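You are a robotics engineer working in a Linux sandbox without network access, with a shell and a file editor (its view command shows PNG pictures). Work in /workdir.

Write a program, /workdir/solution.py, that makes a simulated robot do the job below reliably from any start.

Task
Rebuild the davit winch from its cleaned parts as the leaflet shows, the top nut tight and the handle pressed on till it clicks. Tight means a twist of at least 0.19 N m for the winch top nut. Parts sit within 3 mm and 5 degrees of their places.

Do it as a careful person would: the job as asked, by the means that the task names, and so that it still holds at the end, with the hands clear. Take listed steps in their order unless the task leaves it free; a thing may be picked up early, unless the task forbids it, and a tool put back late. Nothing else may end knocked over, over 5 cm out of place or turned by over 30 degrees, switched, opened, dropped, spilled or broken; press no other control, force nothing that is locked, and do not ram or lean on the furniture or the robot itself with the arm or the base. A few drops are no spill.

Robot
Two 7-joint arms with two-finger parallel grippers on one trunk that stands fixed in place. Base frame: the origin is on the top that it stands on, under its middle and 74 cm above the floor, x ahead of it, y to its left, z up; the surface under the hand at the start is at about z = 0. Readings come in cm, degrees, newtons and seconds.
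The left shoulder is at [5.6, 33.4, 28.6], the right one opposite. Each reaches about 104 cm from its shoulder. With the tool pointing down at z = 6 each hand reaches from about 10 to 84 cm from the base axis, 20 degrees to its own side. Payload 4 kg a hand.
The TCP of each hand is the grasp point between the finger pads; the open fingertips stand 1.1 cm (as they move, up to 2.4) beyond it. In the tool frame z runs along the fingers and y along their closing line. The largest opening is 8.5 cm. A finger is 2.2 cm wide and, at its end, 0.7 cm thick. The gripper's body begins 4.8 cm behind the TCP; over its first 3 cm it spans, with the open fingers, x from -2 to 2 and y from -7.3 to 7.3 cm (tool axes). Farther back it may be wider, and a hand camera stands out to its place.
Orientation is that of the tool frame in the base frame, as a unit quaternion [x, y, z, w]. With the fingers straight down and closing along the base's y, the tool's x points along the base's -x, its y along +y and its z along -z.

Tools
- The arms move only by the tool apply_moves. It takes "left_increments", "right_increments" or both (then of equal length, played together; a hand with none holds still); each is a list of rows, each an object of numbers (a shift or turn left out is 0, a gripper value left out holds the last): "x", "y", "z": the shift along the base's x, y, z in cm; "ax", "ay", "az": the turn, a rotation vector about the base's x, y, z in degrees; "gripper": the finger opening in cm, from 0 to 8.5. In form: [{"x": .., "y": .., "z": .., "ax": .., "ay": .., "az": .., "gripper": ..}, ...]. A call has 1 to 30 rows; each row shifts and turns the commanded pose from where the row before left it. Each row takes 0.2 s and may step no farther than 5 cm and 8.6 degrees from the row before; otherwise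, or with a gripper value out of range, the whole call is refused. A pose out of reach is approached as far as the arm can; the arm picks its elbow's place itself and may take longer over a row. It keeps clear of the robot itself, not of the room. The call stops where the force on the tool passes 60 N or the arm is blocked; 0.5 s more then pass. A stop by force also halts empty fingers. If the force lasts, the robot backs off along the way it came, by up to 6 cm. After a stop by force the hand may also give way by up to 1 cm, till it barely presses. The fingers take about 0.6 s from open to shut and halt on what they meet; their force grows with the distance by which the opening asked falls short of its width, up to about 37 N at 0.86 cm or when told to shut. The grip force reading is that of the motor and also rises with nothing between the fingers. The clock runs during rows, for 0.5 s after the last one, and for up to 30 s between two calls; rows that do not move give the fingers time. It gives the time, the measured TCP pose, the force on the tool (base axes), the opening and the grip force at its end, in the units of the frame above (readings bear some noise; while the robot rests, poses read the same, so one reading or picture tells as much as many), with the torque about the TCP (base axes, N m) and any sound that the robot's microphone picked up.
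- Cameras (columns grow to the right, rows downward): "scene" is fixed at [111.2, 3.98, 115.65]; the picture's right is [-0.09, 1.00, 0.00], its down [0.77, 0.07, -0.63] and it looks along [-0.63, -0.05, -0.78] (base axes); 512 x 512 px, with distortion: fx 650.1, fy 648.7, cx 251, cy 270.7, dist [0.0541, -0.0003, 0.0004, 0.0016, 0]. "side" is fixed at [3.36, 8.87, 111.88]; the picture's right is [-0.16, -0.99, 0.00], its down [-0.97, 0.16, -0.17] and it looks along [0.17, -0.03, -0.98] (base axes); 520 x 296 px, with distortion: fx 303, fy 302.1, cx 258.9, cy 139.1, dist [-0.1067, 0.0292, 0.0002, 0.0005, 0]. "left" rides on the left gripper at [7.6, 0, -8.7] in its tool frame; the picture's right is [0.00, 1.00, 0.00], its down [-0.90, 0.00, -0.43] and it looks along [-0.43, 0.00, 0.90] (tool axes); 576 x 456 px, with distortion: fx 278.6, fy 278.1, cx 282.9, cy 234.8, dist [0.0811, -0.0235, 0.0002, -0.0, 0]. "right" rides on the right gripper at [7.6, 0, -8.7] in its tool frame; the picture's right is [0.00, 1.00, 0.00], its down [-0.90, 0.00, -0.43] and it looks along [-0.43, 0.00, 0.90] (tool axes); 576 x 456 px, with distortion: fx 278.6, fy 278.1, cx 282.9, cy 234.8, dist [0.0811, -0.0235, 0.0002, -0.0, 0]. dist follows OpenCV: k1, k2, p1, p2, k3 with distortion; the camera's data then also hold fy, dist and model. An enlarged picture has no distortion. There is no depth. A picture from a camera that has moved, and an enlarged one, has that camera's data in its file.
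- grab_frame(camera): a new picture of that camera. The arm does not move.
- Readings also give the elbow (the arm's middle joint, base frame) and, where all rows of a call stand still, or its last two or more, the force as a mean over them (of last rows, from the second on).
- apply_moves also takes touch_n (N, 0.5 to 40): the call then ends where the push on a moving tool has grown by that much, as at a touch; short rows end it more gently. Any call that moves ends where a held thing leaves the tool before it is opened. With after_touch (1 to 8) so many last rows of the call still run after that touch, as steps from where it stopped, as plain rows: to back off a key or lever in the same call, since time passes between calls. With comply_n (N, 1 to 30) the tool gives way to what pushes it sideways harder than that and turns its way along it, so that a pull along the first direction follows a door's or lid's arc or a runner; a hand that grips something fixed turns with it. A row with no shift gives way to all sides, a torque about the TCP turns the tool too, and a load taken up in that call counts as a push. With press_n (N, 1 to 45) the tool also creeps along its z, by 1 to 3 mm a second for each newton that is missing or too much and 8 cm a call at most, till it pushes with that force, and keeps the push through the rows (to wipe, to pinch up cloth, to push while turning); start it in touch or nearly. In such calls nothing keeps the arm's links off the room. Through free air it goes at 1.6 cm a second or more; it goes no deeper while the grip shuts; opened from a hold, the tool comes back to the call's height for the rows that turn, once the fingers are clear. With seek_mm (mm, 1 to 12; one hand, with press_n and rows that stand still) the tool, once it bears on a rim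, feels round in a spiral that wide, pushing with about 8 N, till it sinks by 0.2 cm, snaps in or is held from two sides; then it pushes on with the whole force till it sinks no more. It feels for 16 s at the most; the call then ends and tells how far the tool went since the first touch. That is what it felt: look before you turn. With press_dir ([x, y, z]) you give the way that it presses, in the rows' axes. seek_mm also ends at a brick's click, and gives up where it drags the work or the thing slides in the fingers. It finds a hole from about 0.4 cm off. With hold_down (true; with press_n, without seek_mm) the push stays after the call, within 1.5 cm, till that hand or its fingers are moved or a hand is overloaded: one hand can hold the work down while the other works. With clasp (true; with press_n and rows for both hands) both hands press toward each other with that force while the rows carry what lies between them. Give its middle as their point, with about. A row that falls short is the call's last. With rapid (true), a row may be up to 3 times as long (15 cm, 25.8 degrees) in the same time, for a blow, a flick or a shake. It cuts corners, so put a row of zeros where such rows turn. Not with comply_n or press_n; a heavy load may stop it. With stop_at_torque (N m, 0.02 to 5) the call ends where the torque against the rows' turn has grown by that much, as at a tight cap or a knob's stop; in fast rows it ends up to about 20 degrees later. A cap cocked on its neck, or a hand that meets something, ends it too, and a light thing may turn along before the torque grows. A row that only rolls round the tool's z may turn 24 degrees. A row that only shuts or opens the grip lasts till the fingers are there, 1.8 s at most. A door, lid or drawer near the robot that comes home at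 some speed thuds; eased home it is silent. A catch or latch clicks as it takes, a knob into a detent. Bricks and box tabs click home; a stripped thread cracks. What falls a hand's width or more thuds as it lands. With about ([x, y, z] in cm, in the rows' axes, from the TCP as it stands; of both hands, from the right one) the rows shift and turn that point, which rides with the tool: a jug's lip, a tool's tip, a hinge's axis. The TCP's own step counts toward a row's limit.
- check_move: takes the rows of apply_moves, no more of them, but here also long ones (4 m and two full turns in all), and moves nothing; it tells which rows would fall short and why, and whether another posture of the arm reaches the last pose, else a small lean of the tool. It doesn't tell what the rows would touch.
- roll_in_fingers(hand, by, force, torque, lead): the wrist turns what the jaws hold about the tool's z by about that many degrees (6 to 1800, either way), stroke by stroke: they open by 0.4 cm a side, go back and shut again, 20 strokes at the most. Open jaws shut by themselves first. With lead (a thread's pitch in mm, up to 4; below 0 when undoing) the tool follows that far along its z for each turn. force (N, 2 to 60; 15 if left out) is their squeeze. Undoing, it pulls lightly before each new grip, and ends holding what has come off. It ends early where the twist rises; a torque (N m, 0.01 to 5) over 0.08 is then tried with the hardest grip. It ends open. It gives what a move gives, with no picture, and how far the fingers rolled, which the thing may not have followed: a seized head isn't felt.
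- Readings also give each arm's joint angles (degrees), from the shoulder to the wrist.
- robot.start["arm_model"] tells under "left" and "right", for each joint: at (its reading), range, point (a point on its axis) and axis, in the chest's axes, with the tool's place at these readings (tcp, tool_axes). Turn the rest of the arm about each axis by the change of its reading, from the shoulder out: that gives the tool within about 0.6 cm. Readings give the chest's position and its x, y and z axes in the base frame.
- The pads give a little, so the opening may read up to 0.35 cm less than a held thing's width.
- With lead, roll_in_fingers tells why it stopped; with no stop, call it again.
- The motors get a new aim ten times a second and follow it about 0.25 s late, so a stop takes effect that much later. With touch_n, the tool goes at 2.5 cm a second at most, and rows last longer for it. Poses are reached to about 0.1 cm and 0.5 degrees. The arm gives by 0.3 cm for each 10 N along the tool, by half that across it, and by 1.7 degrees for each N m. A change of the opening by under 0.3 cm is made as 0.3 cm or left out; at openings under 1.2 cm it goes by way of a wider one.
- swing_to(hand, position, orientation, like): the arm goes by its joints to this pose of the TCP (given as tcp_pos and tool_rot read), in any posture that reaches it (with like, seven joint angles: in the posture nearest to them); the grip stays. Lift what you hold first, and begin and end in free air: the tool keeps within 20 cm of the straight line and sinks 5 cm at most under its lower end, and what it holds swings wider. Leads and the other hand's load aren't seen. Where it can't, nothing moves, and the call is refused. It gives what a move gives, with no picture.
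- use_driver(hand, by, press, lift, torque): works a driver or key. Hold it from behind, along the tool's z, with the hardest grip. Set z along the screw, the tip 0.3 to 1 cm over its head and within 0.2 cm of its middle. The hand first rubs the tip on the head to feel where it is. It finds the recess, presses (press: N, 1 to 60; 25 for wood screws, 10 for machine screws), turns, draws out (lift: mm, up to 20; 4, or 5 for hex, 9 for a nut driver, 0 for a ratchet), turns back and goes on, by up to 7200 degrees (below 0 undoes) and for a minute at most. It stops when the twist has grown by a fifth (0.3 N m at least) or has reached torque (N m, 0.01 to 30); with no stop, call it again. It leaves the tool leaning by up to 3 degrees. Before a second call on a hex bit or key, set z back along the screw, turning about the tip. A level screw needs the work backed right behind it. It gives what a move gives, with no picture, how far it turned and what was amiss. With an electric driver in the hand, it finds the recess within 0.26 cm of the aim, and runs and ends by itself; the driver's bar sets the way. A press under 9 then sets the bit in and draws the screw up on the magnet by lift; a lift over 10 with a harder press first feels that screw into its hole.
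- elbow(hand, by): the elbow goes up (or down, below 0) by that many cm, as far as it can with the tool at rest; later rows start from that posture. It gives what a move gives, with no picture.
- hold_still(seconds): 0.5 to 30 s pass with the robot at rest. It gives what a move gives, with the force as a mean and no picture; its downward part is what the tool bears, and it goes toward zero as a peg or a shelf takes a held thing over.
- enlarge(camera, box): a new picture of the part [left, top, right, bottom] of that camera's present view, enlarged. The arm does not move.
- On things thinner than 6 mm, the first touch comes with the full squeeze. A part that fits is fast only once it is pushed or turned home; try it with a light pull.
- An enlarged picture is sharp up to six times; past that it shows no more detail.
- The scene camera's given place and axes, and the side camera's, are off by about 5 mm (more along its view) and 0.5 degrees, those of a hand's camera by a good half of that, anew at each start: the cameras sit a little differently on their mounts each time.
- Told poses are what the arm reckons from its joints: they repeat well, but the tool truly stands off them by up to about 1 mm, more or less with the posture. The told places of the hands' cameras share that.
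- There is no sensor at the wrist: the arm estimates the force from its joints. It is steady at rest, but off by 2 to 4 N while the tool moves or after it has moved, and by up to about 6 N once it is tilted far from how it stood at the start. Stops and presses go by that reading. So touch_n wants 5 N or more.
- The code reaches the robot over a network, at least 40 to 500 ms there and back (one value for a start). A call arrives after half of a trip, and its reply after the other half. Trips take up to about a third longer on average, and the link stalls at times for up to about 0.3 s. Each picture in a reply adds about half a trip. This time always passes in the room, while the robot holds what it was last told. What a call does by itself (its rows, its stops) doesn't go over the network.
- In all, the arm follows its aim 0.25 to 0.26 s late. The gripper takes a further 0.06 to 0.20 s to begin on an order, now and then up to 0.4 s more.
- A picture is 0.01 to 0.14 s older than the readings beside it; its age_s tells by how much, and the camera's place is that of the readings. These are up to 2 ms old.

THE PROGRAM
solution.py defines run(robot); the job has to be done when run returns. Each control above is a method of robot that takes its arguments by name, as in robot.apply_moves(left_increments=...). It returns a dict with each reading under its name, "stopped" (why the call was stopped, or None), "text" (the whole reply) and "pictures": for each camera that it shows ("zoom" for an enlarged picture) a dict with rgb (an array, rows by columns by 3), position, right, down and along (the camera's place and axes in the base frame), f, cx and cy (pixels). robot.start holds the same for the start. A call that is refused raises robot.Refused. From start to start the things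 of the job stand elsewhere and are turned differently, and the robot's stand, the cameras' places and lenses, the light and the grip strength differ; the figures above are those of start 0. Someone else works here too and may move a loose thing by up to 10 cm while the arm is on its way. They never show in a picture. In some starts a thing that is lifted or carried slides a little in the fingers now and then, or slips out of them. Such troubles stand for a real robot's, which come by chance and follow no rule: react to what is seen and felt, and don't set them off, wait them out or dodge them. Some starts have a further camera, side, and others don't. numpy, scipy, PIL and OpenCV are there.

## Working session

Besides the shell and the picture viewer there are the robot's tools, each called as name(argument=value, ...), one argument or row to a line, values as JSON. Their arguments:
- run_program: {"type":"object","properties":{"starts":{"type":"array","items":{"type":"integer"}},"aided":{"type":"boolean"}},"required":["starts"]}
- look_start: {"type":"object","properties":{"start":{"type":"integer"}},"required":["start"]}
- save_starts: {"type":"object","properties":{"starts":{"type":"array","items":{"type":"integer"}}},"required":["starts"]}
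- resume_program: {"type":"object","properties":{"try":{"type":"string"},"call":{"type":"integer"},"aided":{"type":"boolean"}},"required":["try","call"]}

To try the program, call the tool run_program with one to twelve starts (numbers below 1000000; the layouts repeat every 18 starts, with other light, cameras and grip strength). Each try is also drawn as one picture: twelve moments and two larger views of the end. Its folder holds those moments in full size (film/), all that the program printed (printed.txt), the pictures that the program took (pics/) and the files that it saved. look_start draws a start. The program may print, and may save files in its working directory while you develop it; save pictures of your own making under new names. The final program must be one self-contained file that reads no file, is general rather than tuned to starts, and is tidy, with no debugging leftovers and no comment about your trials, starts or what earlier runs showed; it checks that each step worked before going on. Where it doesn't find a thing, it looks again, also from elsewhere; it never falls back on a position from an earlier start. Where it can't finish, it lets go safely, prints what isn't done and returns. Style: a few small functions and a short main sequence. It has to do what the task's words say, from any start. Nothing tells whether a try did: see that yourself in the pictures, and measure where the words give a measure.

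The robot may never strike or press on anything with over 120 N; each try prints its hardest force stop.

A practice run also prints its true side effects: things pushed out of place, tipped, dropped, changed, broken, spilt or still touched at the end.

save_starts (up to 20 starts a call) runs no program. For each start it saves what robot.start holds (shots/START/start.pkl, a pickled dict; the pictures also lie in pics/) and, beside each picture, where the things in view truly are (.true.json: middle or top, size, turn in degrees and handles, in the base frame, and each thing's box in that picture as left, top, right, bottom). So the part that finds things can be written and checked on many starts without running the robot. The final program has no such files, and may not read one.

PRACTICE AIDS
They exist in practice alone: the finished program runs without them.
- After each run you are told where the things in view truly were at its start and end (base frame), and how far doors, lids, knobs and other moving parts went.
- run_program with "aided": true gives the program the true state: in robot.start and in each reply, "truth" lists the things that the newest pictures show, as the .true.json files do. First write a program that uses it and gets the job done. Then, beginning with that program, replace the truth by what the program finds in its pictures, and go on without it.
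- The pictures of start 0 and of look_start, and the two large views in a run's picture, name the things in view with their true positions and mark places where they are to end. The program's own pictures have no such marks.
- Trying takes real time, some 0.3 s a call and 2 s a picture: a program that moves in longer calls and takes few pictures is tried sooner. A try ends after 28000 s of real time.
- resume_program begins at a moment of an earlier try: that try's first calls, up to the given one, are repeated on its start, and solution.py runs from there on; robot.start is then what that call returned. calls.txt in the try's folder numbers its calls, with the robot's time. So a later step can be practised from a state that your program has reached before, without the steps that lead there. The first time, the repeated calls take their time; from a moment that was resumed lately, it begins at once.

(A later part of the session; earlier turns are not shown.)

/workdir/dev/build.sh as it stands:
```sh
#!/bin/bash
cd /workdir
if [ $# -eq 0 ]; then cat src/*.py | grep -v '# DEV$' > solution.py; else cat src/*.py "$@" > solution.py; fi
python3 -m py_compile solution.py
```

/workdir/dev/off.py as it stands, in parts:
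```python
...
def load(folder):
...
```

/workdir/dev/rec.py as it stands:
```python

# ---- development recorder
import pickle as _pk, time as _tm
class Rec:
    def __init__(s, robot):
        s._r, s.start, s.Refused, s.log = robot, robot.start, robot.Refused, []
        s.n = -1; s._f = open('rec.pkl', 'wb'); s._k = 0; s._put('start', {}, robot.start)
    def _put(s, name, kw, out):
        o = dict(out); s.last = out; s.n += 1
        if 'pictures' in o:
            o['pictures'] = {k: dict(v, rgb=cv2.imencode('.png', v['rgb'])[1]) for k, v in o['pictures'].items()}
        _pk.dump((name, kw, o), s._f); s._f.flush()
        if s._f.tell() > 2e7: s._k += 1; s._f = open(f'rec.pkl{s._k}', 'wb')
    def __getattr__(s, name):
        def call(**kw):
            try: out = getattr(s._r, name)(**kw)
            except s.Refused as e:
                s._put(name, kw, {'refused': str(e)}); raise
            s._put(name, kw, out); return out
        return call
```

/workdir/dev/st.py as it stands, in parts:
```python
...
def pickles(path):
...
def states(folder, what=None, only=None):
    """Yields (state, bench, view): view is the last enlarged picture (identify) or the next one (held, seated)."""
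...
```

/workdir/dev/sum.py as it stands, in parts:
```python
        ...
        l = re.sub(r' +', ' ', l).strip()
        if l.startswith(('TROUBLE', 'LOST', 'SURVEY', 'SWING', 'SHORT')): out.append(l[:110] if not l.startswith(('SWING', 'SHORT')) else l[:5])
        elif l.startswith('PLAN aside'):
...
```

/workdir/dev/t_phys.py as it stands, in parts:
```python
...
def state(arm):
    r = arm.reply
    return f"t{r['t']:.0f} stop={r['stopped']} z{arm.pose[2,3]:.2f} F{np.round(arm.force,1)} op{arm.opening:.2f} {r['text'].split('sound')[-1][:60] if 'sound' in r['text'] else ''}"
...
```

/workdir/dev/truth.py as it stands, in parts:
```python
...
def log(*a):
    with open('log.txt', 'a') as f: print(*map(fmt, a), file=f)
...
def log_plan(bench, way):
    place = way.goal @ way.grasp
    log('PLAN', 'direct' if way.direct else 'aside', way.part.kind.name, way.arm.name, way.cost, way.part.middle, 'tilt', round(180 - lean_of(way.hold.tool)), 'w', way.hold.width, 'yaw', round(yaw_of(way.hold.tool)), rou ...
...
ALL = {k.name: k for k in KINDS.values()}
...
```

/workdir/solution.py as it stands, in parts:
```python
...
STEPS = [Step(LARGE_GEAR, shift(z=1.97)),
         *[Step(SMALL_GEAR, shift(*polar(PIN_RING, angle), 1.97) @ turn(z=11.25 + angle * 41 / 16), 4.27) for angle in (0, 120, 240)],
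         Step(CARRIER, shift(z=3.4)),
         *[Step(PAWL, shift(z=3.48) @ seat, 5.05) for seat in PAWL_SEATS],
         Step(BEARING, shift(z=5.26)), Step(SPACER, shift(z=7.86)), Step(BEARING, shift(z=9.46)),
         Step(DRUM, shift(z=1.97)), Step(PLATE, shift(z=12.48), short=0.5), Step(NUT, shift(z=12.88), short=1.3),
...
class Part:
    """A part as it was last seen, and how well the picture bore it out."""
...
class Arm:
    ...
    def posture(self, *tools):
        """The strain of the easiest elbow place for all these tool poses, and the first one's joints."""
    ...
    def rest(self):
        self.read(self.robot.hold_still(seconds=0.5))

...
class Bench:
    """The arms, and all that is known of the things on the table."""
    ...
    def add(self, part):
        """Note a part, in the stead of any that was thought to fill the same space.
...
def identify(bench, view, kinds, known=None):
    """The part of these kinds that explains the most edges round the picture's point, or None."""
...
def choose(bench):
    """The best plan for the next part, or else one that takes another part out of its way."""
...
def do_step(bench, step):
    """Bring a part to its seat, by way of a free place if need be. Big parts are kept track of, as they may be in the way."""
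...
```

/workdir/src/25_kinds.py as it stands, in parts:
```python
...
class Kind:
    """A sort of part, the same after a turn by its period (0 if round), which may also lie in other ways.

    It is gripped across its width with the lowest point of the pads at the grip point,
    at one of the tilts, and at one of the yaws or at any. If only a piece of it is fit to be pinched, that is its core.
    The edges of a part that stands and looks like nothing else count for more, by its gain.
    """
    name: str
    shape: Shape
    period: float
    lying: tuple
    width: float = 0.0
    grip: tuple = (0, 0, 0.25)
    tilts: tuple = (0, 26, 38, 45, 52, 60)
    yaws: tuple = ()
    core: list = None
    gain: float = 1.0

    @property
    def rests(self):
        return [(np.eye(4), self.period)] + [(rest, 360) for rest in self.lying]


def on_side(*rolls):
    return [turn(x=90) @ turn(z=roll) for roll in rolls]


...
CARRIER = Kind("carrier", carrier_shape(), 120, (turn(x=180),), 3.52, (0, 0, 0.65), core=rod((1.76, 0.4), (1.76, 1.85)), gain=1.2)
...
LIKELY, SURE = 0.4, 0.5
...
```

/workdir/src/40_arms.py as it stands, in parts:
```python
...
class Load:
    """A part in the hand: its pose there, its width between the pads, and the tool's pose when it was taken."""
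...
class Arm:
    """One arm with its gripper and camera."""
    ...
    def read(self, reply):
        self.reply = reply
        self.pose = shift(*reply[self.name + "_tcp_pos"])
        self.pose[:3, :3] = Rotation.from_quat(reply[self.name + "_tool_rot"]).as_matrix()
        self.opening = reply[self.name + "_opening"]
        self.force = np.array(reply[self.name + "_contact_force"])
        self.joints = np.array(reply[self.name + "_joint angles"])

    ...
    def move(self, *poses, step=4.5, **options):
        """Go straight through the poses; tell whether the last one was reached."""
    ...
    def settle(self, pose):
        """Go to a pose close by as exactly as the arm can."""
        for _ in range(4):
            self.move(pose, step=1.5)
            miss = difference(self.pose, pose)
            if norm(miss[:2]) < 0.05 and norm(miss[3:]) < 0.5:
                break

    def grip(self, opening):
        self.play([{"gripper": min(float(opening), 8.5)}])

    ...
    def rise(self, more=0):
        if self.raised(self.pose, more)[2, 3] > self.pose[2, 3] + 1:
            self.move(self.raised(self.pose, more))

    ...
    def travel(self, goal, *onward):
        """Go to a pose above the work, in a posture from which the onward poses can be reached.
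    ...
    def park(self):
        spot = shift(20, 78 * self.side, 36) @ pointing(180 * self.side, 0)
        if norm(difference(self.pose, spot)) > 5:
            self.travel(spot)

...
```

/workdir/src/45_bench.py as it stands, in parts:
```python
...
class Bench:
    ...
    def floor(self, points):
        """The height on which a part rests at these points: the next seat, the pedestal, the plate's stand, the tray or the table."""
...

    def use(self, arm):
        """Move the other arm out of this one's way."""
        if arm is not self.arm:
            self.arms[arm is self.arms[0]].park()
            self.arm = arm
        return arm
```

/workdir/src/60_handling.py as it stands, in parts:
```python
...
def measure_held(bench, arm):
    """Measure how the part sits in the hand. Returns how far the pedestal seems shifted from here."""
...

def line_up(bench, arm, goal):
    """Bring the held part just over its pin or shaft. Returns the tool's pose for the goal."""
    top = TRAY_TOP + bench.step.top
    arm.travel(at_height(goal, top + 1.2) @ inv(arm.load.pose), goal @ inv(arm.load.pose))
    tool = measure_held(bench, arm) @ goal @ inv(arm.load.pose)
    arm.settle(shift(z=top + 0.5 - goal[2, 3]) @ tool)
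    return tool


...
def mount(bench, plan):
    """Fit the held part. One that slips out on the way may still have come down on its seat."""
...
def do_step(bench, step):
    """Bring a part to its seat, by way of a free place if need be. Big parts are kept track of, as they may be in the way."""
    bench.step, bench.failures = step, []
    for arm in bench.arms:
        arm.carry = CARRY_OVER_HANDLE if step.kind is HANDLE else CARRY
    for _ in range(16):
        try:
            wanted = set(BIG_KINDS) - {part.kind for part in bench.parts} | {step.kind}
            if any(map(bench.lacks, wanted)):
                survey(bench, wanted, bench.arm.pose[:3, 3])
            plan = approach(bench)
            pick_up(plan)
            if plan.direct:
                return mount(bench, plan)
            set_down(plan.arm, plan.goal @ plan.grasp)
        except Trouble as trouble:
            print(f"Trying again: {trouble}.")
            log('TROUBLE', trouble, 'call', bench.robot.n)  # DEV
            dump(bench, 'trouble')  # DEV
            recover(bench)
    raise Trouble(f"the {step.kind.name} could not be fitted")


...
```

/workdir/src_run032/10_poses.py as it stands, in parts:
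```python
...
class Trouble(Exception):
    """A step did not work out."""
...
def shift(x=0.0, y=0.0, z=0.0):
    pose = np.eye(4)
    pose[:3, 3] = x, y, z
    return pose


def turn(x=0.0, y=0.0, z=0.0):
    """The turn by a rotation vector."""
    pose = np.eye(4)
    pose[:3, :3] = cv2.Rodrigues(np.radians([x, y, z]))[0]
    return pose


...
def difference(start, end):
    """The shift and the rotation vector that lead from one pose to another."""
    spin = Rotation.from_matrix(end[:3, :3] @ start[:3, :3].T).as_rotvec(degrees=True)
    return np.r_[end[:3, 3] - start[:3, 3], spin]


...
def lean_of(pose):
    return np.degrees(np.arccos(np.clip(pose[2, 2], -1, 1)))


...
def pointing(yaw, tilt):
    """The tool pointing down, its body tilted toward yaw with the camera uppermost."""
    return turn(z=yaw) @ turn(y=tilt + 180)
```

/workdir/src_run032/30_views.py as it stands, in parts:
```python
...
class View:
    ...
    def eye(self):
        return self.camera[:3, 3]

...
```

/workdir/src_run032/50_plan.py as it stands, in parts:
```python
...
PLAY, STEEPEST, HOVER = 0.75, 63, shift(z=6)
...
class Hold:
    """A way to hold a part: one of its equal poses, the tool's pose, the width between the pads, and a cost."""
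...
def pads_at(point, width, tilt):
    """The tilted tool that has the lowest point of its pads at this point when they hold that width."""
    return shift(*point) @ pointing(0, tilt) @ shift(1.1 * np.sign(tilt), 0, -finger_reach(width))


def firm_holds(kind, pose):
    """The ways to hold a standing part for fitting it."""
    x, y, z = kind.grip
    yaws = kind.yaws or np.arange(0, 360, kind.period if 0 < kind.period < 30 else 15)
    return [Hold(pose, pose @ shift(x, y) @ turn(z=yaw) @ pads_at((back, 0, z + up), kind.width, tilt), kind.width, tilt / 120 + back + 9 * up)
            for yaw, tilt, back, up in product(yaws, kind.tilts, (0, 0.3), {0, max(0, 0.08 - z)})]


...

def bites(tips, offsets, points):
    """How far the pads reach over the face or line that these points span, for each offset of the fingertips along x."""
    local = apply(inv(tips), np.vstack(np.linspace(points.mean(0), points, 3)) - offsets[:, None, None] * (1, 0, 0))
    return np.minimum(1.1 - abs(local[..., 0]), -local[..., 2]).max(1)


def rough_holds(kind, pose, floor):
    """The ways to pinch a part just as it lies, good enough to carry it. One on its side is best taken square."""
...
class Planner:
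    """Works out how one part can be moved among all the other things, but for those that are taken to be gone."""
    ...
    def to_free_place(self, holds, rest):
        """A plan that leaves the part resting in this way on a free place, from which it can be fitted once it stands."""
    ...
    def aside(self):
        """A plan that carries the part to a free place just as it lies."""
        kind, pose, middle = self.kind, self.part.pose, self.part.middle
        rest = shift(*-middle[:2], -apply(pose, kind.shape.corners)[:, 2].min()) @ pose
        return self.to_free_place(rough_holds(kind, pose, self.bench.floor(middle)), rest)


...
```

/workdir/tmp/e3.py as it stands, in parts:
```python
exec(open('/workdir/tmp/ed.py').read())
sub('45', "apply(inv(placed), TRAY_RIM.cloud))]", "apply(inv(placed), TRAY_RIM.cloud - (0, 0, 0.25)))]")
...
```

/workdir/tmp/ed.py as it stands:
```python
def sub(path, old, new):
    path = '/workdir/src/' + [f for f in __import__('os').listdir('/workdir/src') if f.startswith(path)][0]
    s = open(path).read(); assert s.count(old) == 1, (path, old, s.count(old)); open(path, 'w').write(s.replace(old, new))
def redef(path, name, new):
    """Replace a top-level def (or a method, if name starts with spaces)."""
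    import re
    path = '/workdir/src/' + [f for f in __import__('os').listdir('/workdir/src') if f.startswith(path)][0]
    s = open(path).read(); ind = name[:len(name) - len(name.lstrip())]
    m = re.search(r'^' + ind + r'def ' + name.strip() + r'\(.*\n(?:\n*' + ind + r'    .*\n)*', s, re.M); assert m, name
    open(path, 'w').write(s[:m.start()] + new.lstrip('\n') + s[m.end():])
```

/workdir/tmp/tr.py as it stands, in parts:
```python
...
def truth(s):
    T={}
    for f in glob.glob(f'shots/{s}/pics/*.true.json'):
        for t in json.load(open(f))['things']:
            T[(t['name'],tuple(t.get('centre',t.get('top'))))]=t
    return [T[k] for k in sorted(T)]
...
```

```bash
cd /workdir && cat > tmp/e4.py <<'E'
exec(open('/workdir/tmp/ed.py').read())
sub('25', '''    @property
    def sure(self):
        return self.seated or self.support > SURE
''', '''    @property
    def sure(self):
        return self.seated or self.support > SURE

    @property
    def overturned(self):
        return self.kind is CARRIER and lean_of(self.pose) > 135
''')
sub('50', '''def bites(tips''', '''def bore_holds(pose):
    """The ways to hold the overturned carrier, which is wider than the jaws: by its rim, with a finger's corner in the bore."""
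    return [Hold(pose, pose @ turn(x=180) @ turn(z=yaw) @ pads_at((0, 2.78 * side, -0.6), 3.41, 45), 3.41, 0)
            for yaw, side in product(range(0, 360, 15), (1, -1))]


def bites(tips''')
sub('50', '''        return self.to_free_place(rough_holds(kind, pose, self.bench.floor(middle)), rest)''',
 '''        holds = bore_holds(pose) if self.part.overturned else rough_holds(kind, pose, self.bench.floor(middle))
        return self.to_free_place(holds, rest)''')
redef('60', 'pick_up', '''
def take(plan, start):
    """Go to the start pose, feel the way from there to the part, and grip it."""
    arm, hold, name = plan.arm, plan.hold, plan.part.kind.name
    if abs(arm.opening - hold.width - PLAY) > 0.3:
        arm.grip(hold.width + PLAY)
    if arm.move(start, step=1, touch_n=14):
        arm.settle(start)
        arm.move(hold.tool, step=0.6, touch_n=9)
    if norm(difference(arm.pose, hold.tool)[:3]) > 0.3:
        raise Trouble(f"the fingers met something at the {name}")
    arm.load = Load(plan.part, inv(arm.pose) @ hold.pose, hold.width, arm.pose)
    arm.grip(0)
    log('  gripped', arm.opening, hold.width)  # DEV
    if not 0.9 < arm.opening < hold.width + 0.2:
        raise Trouble(f"the {name} sits askew in the fingers")


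def pick_up(plan):
    """Take the part from just below the hand and lift it."""
    arm, pose = plan.arm, plan.hold.pose
    above = shift(*2.2 * (pose[:3, 2] if lean_of(pose) < 45 else np.array([0, 0, 1]))) @ plan.hold.tool
    take(plan, above)
    arm.move(above, step=1, touch_n=25)
    if arm.reply["stopped"]:
        raise Trouble(f"the {plan.part.kind.name} is stuck")
    arm.rise()
''')
sub('60', '''def line_up(bench''', '''def hand_over(bench, arm):
    """Hold the overturned carrier on edge for the other hand to take by the hub. Returns that hand's plan to set it down."""
    part = arm.load.part
    arm.travel(shift(40, 0, 36) @ pointing(-90 * arm.side, -45))
    measure_held(bench, arm)
    holds = [hold for hold in firm_holds(CARRIER, part.pose) if lean_of(hold.tool) > 130]
    plan = Planner(bench, part).to_free_place(holds, np.eye(4))
    if plan.arm in (None, arm):
        raise Trouble("the other hand cannot take the carrier")
    log_plan(bench, plan)  # DEV
    try:
        plan.arm.travel(shift(y=10 * plan.arm.side) @ plan.hold.tool)
        take(plan, shift(*2.2 * part.pose[:3, 2]) @ plan.hold.tool)
        bench.arm, plan.arm.load.origin = plan.arm, plan.goal @ plan.grasp
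    finally:
        spare = bench.other(bench.arm)
        spare.load = None
        spare.grip(CARRIER.width + PLAY)
        spare.move(shift(y=10 * spare.side) @ spare.pose, step=1)
        spare.park()
    return plan


def line_up(bench''')
sub('60', '''                return mount(bench, plan)
''', '''                return mount(bench, plan)
            if plan.part.overturned:
                plan = hand_over(bench, plan.arm)
''')
sub('45', '''    def use(self, arm):''', '''    def other(self, arm):
        return self.arms[arm is self.arms[0]]

    def use(self, arm):''')
sub('45', "            self.arms[arm is self.arms[0]].park()", "            self.other(arm).park()")
E
python3 tmp/e4.py; ls dev; cat dev/truth.py | head -70; ls tmp/*res* dev/*res* 2>/dev/null
```

```text
base0.py
build.sh
meas.py
off.py
rec.py
st.py
sum.py
t_exp.py
t_handle.py
t_phys.py
t_press.py
t_survey.py
truth.py
x_gap.py
x_park.py

# ---- development: logging against the true state
np.set_printoptions(precision=2, suppress=True, linewidth=200)
KINDS = {'large winch gear': LARGE_GEAR, 'small winch gear': SMALL_GEAR, 'gear carrier': CARRIER, 'winch pawl': PAWL, 'roller bearing': BEARING,
         'bearing spacer': SPACER, 'winch drum': DRUM, 'winch top plate': PLATE, 'winch top nut': NUT, 'winch handle': HANDLE, 'winch pedestal': PEDESTAL}
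def part_of(t):
    k = KINDS[t['name']]
    yaw = 0 if not k.period else t['yaw'] + (90 if k in (CARRIER, PEDESTAL) else 0)
    return Part(k, shift(*t['centre']) @ turn(z=yaw) @ shift(*-k.shape.middle))
def fmt(x):
    if isinstance(x, (float, np.floating)): return f'{x:.2f}'
    if isinstance(x, tuple): return '(' + ' '.join(map(fmt, x)) + ')'
    return str(x)
def log(*a):
    with open('log.txt', 'a') as f: print(*map(fmt, a), file=f)
def truth_near(bench, point, kind=None):
    ts = [t for t in bench.robot.last.get('truth', []) if t['name'] in KINDS and (kind is None or KINDS[t['name']] is kind)]
    return min(ts, key=lambda t: norm(np.subtract(t['centre'], point))) if ts else None
def versus(bench, part, kind=None):
    t = truth_near(bench, part.middle, kind)
    return t and f"true {KINDS[t['name']].name} off {part.middle - t['centre']} tilt {t['tilt']} yaw {t['yaw']}"
def log_found(bench, view, point, flat, leaning, part):
    if part is None: return log('  found nothing', point)
    log('  found' if part.support > LIKELY else '  reject', bench.robot.n, part.kind.name, part.support, part.middle, 'lean', round(lean_of(part.pose)), 'yaw', round(yaw_of(part.pose)), versus(bench, part),
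        '|', *[f'{p.kind.name[:7]}{"L" if lean_of(p.pose) > 45 else ""}:{p.support:.2f}' for p in flat], 'ev', max(e for e, p in leaning))
def log_held(bench, view, part, seen, what='  held'):
    log(what, bench.robot.n, part.kind.name, seen.support, difference(part.pose, seen.pose), versus(bench, seen, part.kind))
def log_plan(bench, way):
    place = way.goal @ way.grasp
    log('PLAN', 'direct' if way.direct else 'aside', way.part.kind.name, way.arm.name, way.cost, way.part.middle, 'tilt', round(180 - lean_of(way.hold.tool)), 'w', way.hold.width, 'yaw', round(yaw_of(way.hold.tool)), round(yaw_of(place)), place[:3, 3], 'call', bench.robot.n, 't', way.arm.reply['t'])
def log_survey(bench):
    log('SURVEY', len(bench.parts), 'lacks', [k.name for k in SMALL_KINDS + BIG_KINDS if bench.lacks(k)], 'call', bench.robot.n)
ALL = {k.name: k for k in KINDS.values()}
def dump(bench, what, **more):
    """Saves the bench's state, for working on it offline."""
    state = dict(what=what, n=bench.robot.n, base=bench.base, parts=[(p.kind.name, p.pose, p.support, p.seated) for p in bench.parts],
                 leaflet=[bench.leaflet], mounts=[a.mount for a in bench.arms],
                 arm=bench.arm and bench.arm.name, step=STEPS.index(bench.step), poses=[a.pose for a in bench.arms], **more)
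    with open('state.pkl', 'ab') as f: _pk.dump(state, f)
dev/t_press.py
```

```bash
cd /workdir && cat > dev/resume.py <<'E'
# python3 dev/resume.py RUN N [steps] [extra.py]: build a solution.py that goes on from the state dumped at call N
exec(open('/workdir/dev/st.py').read())
import os, base64
run_, n = sys.argv[1], int(sys.argv[2]); count = int(sys.argv[3]) if len(sys.argv) > 3 else 99
s = [s for s in pickles(f'/workdir/runs/{run_}/state.pkl') if s['n'] == n][-1]
refused = sum('refused' in o for _, _, o in list(pickles(f'/workdir/runs/{run_}/rec.pkl'))[:n + 1])
start = next(pickles(f'/workdir/runs/{run_}/rec.pkl'))[2]
keep = {k: v for k, v in start.items() if k != 'pictures'}; keep['pictures'] = {k: dict(v, rgb=None) for k, v in start['pictures'].items()}
blob = base64.b64encode(pickle.dumps((s, keep))).decode()
open('/workdir/tmp/tail.py', 'w').write(f'''
def prepare(bench): pass
def run(robot):
    import base64
    s, start = _pk.loads(base64.b64decode("{blob}"))
    for v in start['pictures'].values(): v['rgb'] = np.zeros((456, 576, 3), np.uint8)
    class R:
        def __getattr__(_, name): return start if name == 'start' else getattr(robot, name)
    bench = Bench(Rec(R())); bench.base, bench.leaflet = s['base'], s['leaflet'][0]
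    bench.parts = [Part(ALL[n], p, q, d) for n, p, q, d in s['parts']]
    for a, m in zip(bench.arms, s['mounts']): a.rest(); a.mount = m
    bench.arm = bench.arms[s['arm'] == 'right']; bench.arm.rise(); bench.step = STEPS[s['step']]
    prepare(bench)
    for step in STEPS[s['step']:][:{count}]: do_step(bench, step)
    print('done')
''' + (open(sys.argv[4]).read() if len(sys.argv) > 4 else ''))
os.system('/workdir/dev/build.sh dev/rec.py dev/truth.py tmp/tail.py'); print('call', n - refused)
E
OMP_NUM_THREADS=1 python3 dev/resume.py 033_start134 233 1
cat > tmp/a4.py <<'E'
exec(open('/workdir/dev/st.py').read())
for s, b, v in states('033_start134', 'identify', [339]):
    p = identify(b, v, [CARRIER]); b.add(p); t = time.time()
    plan = choose(b); log_plan(b, plan); print(time.time() - t)
    for arm in b.arms:
        tool = shift(40, 0, 36) @ pointing(-90 * arm.side, -45); print(arm.name, arm.posture(tool)); b.arm = arm; arm.pose = tool
        p.pose = tool @ inv(plan.grasp)
        holds = [hold for hold in firm_holds(CARRIER, p.pose) if lean_of(hold.tool) > 130]
        q = Planner(b, p).to_free_place(holds, np.eye(4)); log_plan(b, q); print(q.arm.posture(q.hold.tool), q.hold.tool)
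E
OMP_NUM_THREADS=1 python3 tmp/a4.py
```

```text
call 233
  found 339 carrier 0.80 [42.9   5.73  3.07] lean 179 yaw 16 None | carrierL:0.80 carrierL:0.78 carrier:0.21 ev 39.38
PLAN aside carrier right 17.46 [42.9   5.73  3.07] tilt 46 w 3.41 yaw -59 -59 [34.42 20.2   4.86] call 339 t 738.60
5.9761011600494385
left (np.float64(0.0), array([ 18.11,   9.27,  -0.  , 103.63, -49.9 ,  61.47, -85.26]))
PLAN aside carrier right 8.58 [37.22 -2.72 35.16] tilt 40 w 3.52 yaw 90 180 [30.47 19.53  4.12] call 339 t 738.60
(np.float64(0.0), array([ 13.72,  12.44,  -0.  ,  95.89, -41.18,  79.06, -98.04])) [[-0.16 -0.97 -0.2  37.51]
 [-0.79 -0.    0.62 -4.72]
 [-0.59  0.26 -0.76 36.24]
 [ 0.    0.    0.    1.  ]]
right (np.float64(0.0), array([ 18.11,   9.28,  -0.  , 103.62, -49.91,  61.47, -85.25]))
PLAN aside carrier left 8.67 [42.78  2.72 35.16] tilt 40 w 3.52 yaw -90 60 [32.15 20.5   4.12] call 339 t 738.60
(np.float64(0.0), array([ 17.01,   2.73,  -0.  , 107.4 , -42.1 ,  52.1 , -80.42])) [[ 0.16  0.97  0.2  42.49]
 [ 0.79 -0.   -0.62  4.72]
 [-0.59  0.26 -0.76 36.24]
 [ 0.    0.    0.    1.  ]]
```

resume_program(
  try="033_start134",
  call=233,
)

```text
start 134: the program ran to its end; ended at 722 s after 72 calls; force stops 0; side effects: none; picture: runs/034_start134/film.png
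truly, at the start (base frame, cm): large winch gear middle [25.6, 15.4, 1.9], turned -90.0 degrees; small winch gear middle [24.3, 29.4, 1.9], turned -108.0 degrees; small winch gear middle [31.3, 26.9, 1.9], turned 121.0 degrees; small winch gear middle [28.4, 33.2, 1.9], turned -67.0 degrees; gear carrier middle [42.4, 16.6, 2.2], turned 83.0 degrees; winch pawl middle [48.7, 6.5, 1.9], turned 102.0 degrees; winch pawl middle [31.5, 37.4, 1.9], turned -152.0 degrees; winch pawl middle [-1.0, 32.5, 0.7], turned 21.0 degrees; roller bearing middle [55.4, 33.6, 1.3], turned -53.0 degrees; bearing spacer middle [42.5, 24.9, 2.0], turned -171.0 degrees; roller bearing middle [42.6, 37.4, 2.5], turned -125.0 degrees; winch drum middle [42.7, -15.8, 6.4], turned 85.0 degrees; winch top plate middle [45.6, -30.6, 2.3], turned -90.0 degrees; winch top nut middle [54.9, -28.9, 0.6], turned -143.0 degrees; winch handle middle [25.6, -21.1, 4.9], turned -90.0 degrees; winch pedestal middle [35.6, 1.4, 9.1], turned -90.0 degrees
truly, at the end (base frame, cm): large winch gear middle [35.6, 1.4, 3.9], turned -105.0 degrees; small winch gear middle [38.8, 1.4, 3.9], turned -109.0 degrees; small winch gear middle [34.0, 4.2, 3.9], turned 18.0 degrees; small winch gear middle [34.0, -1.4, 3.9], turned -101.0 degrees; gear carrier middle [35.6, 1.5, 5.6], turned -90.0 degrees; winch pawl middle [48.7, 6.5, 1.9], turned 102.0 degrees; winch pawl middle [31.5, 37.4, 1.9], turned -152.0 degrees; winch pawl middle [-1.0, 32.5, 0.7], turned 21.0 degrees; roller bearing middle [55.4, 33.6, 1.3], turned -53.0 degrees; bearing spacer middle [42.5, 24.9, 2.0], turned -171.0 degrees; roller bearing middle [42.6, 37.4, 2.5], turned -125.0 degrees; winch drum middle [42.7, -15.8, 6.4], turned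 85.0 degrees; winch top plate middle [45.6, -30.6, 2.3], turned -90.0 degrees; winch top nut middle [54.9, -28.9, 0.6], turned -143.0 degrees; winch handle middle [25.6, -21.1, 4.9], turned -90.0 degrees; winch pedestal middle [35.6, 1.4, 9.1], turned -90.0 degrees
done
```

```bash
cd /workdir && sed 's/  */ /g' runs/034_start134/log.txt | cut -c1-170 | head -60
```

```text
 play left 2 {} 551.20 [36.25 2.78 21.96] [0. 0. 0.3] 4.25 None 
 play left 26 {} 557.60 [37.65 1.47 32.05] [ 0.2 -0.7 -1.1] 4.25 None 
 found 8 carrier 0.86 [42.88 5.77 3.07] lean 180 yaw 136 None | carrierL:0.86 carrierL:0.86 carrier:0.19 ev 43.91
PLAN aside carrier left 17.27 [42.88 5.77 3.07] tilt 45 w 3.41 yaw 61 61 [34.44 18.88 4.85] call 8 t 558.90
 play left 23 {} 574.80 [45.76 5.06 21.91] [0.5 0.8 0.2] 4.25 None 
 play left 11 {'touch_n': 20} 579.70 [45.71 5.14 11.78] [-0.9 0.3 -0.1] 4.25 None 
 play left 1 {} 580.80 [45.72 5.15 11.81] [-1. 0.2 0. ] 4.25 None 
 found 13 carrier 0.73 [42.84 5.69 3.1 ] lean 180 yaw 136 None | carrierL:0.73 carrierL:0.60 carrierL:0.56 ev 20.59
 play left 4 {'touch_n': 14} 591.00 [45.69 5.08 7.95] [ 1. -1.2 0.2] 4.25 None 
 play left 1 {} 592.10 [45.72 5.05 8.01] [ 0.7 -0.2 0.6] 4.25 None 
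 play left 1 {} 593.10 [45.75 5.05 8.01] [0.3 0.7 1.4] 4.25 None 
 play left 1 {} 594.10 [45.64 5.05 8.04] [ 1.1 -0.2 -0.5] 4.25 None 
 play left 1 {} 595.20 [45.67 5.09 8.02] [-0.7 0.3 -0.1] 4.25 None 
 play left 4 {'touch_n': 9} 596.90 [45.68 4.99 5.72] [ 0. -0.5 0.7] 4.25 None 
 play left 1 {} 598.80 [45.67 5. 5.92] [-0.7 0.1 3.5] 3.26 None 
 gripped 3.26 3.41
 play left 3 {'touch_n': 25} 600.50 [45.84 5.05 7.95] [-0.7 0.1 -2. ] 3.26 None 
 play left 4 {} 602.30 [45.71 5.11 21.98] [ 0.2 0.7 -3.8] 3.26 None 
 play left 30 {} 609.40 [40.97 1.19 32.85] [-0.5 -0.8 -2.6] 3.26 None 
 play left 14 {} 613.10 [40.1 0. 36.08] [ 0.4 -0.2 -3. ] 3.26 None 
 held 27 carrier 0.69 [ 0.04 -0.15 -0.05 0.41 -0.38 -1.69] None
 base [0. 0. 0. 0. 0. 0.] 0.00
PLAN aside carrier right 8.60 [42.88 -2.82 35.22] tilt 41 w 3.52 yaw 88 180 [30.47 19.53 4.12] call 27 t 549.70
 play right 27 {} 622.50 [ 43.05 -14.93 36.32] [ 0.5 1.5 -1.8] 3.43 None 
 play right 1 {} 623.80 [ 43.06 -14.94 36.29] [ 0.5 1.5 -1.8] 4.25 None 
 play right 8 {'touch_n': 14} 627.80 [42.94 -7.05 36.25] [ 0.2 -0.3 -2.5] 4.25 None 
 play right 1 {} 628.80 [43.06 -6.97 36.32] [-0.8 0.9 -0.9] 4.25 None 
 play right 1 {} 630.00 [42.99 -7.02 36.23] [-0.4 1.1 -0.4] 4.25 None 
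 play right 4 {'touch_n': 9} 631.80 [43.1 -4.83 36.35] [ 1.5 -0.4 0.6] 4.25 None 
 play right 1 {} 633.00 [43.13 -4.86 36.28] [ 1.2 -0.4 -0.4] 3.47 None 
 gripped 3.47 3.52
 play left 1 {} 634.20 [40.07 -0.04 36.1 ] [ 0.1 0. -0.4] 4.32 None 
 play left 11 {} 637.30 [40.06 10.01 36.1 ] [-0.7 -1. 0.3] 4.32 None 
 play left 28 {} 644.10 [20.11 77.97 35.89] [ 0.6 -0.1 -1. ] 4.32 None 
 play right 25 {} 651.00 [30.43 19.55 21.98] [ 0.2 0.5 -1.7] 3.47 None 
 play right 15 {'touch_n': 20} 657.90 [30.43 19.59 7.15] [ 0. -0.1 1.7] 3.47 None 
 play right 7 {'touch_n': 7} 660.10 [30.55 19.49 4.09] [-0.2 -1.9 3. ] 3.47 None 
 play right 1 {} 661.80 [30.57 19.52 3.99] [ 1. -0.7 1.2] 4.32 None 
 play right 3 {} 663.40 [30.52 19.47 6.48] [ 0.5 -1.4 0. ] 4.32 None 
PLAN direct carrier right 2.96 [31.76 19.5 2.08] tilt 52 w 3.52 yaw -120 -60 [36.29 0.29 7.52] call 45 t 663.40
 play right 26 {} 672.00 [31.17 18.32 21.91] [-2.4 -0.4 0.2] 4.32 None 
 play right 12 {'touch_n': 20} 678.40 [30.94 18.37 10.04] [ 0.5 -1.3 -0.3] 4.32 None 
 play right 1 {} 679.50 [30.96 18.38 10.07] [ 0.5 -1.2 -0.3] 4.32 None 
 found 50 carrier 0.88 [31.45 19.51 2.16] lean 0 yaw -180 None | carrier:0.87 carrier:0.84 carrier:0.88 ev 56.27
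 play right 4 {'touch_n': 14} 685.20 [30.78 18.35 6.42] [ 0.9 -0.5 0.1] 4.32 None 
 play right 1 {} 686.20 [30.64 18.23 6.28] [-2.4 -0.9 -1.9] 4.32 None 
 play right 1 {} 687.30 [30.9 18.28 6.35] [-0.8 0.2 -0.8] 4.32 None 
 play right 1 {} 688.40 [30.73 18.3 6.41] [-0.1 -0.5 -0.8] 4.32 None 
 play right 4 {'touch_n': 9} 690.10 [30.77 18.31 4.16] [-1.4 -1.1 1.4] 4.32 None 
 play right 1 {} 692.10 [30.75 18.29 4.15] [-0.9 -1. 1.4] 3.47 None 
 gripped 3.47 3.52
 play right 3 {'touch_n': 25} 693.80 [30.71 18.28 6.39] [-2.2 -0.5 -4.9] 3.47 None 
 play right 4 {} 695.50 [30.71 18.27 21.99] [-2.1 0.5 -3.2] 3.47 None 
 play right 23 {} 701.80 [36.41 0.35 21.98] [-0.8 -0.4 -4.7] 3.47 None 
 play right 1 {'touch_n': 20} 703.00 [36.2 0.28 21.12] [ 0.8 -1. -3.2] 3.47 None 
 held 63 carrier 0.77 [-0.19 0.33 0.06 11.21 6.92 0.19] None
 base [-0. -0.1 0.01 -0. 0. 0.01] 0.48
 play right 2 {} 706.80 [36.21 0.46 20.76] [-0.9 1.5 -2.6] 3.47 None 
 play right 1 {} 707.80 [35.96 0.46 20.64] [-1.7 -0.6 -3.5] 3.47 None 
 play right 1 {} 708.80 [36.11 0.5 20.72] [-0.2 -1. -4.7] 3.47 None 
```

View /workdir/runs/034_start134/film.png

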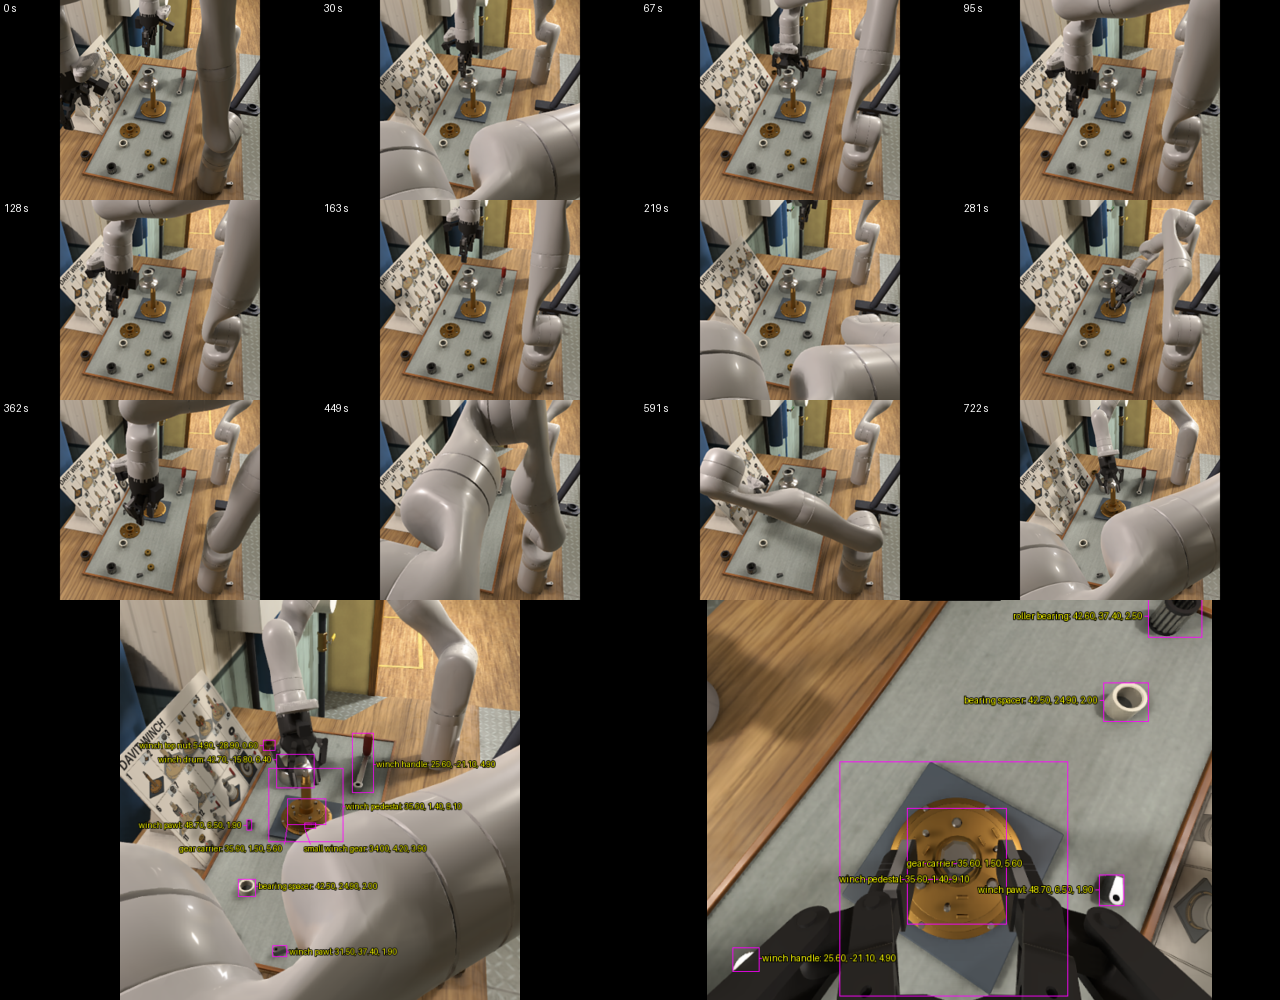

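```bash
cd /workdir && cat > dev/drop.py <<'E'

# ---- development: drop parts at random while they are carried
_play, _drops = Arm.play, {}
CHANCE = {'large gear': .4, 'small gear': .15, 'carrier': .7, 'pawl': .15, 'bearing': .35, 'spacer': .5, 'drum': .7, 'top plate': .7, 'top nut': .6, 'handle': .7}
def _faulty(self, rows, **options):
    rng = _drops.setdefault('rng', np.random.default_rng(int(self.lens['rgb'].sum()) + SALT))
    load = self.load
    if load and _drops.get('load') is not load:
        name = load.part.kind.name
        _drops['load'], _drops['left'] = load, rng.integers(5, 30) if rng.random() < CHANCE[name] * 0.2 ** _drops.get(name, 0) else 10 ** 6
    if load:
        k = _drops['left']; _drops['left'] -= len(rows)
        if 0 <= k < len(rows) and not options:
            rows = [dict(row) for row in rows[:k + 2]]; rows[k]['gripper'] = min(8.5, load.width + 0.5)
            _play(self, rows); _drops[load.part.kind.name] = _drops.get(load.part.kind.name, 0) + 1
            log('DROP', load.part.kind.name, self.robot.n, self.pose[:3, 3])
            return _play(self, [{'gripper': 0.0}])
    _play(self, rows, **options)
Arm.play, SALT = _faulty, 0
def print(*a, _print=print): 
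    if not a[0].startswith('Trying'): _print(*a)
E
sed -i "s/l.startswith(('TROUBLE', 'LOST',/l.startswith(('DROP', 'TROUBLE', 'LOST',/" dev/sum.py
dev/build.sh dev/rec.py dev/truth.py dev/drop.py; rm -rf src_run035; cp -r src src_run035
```

```text
(no output)
```

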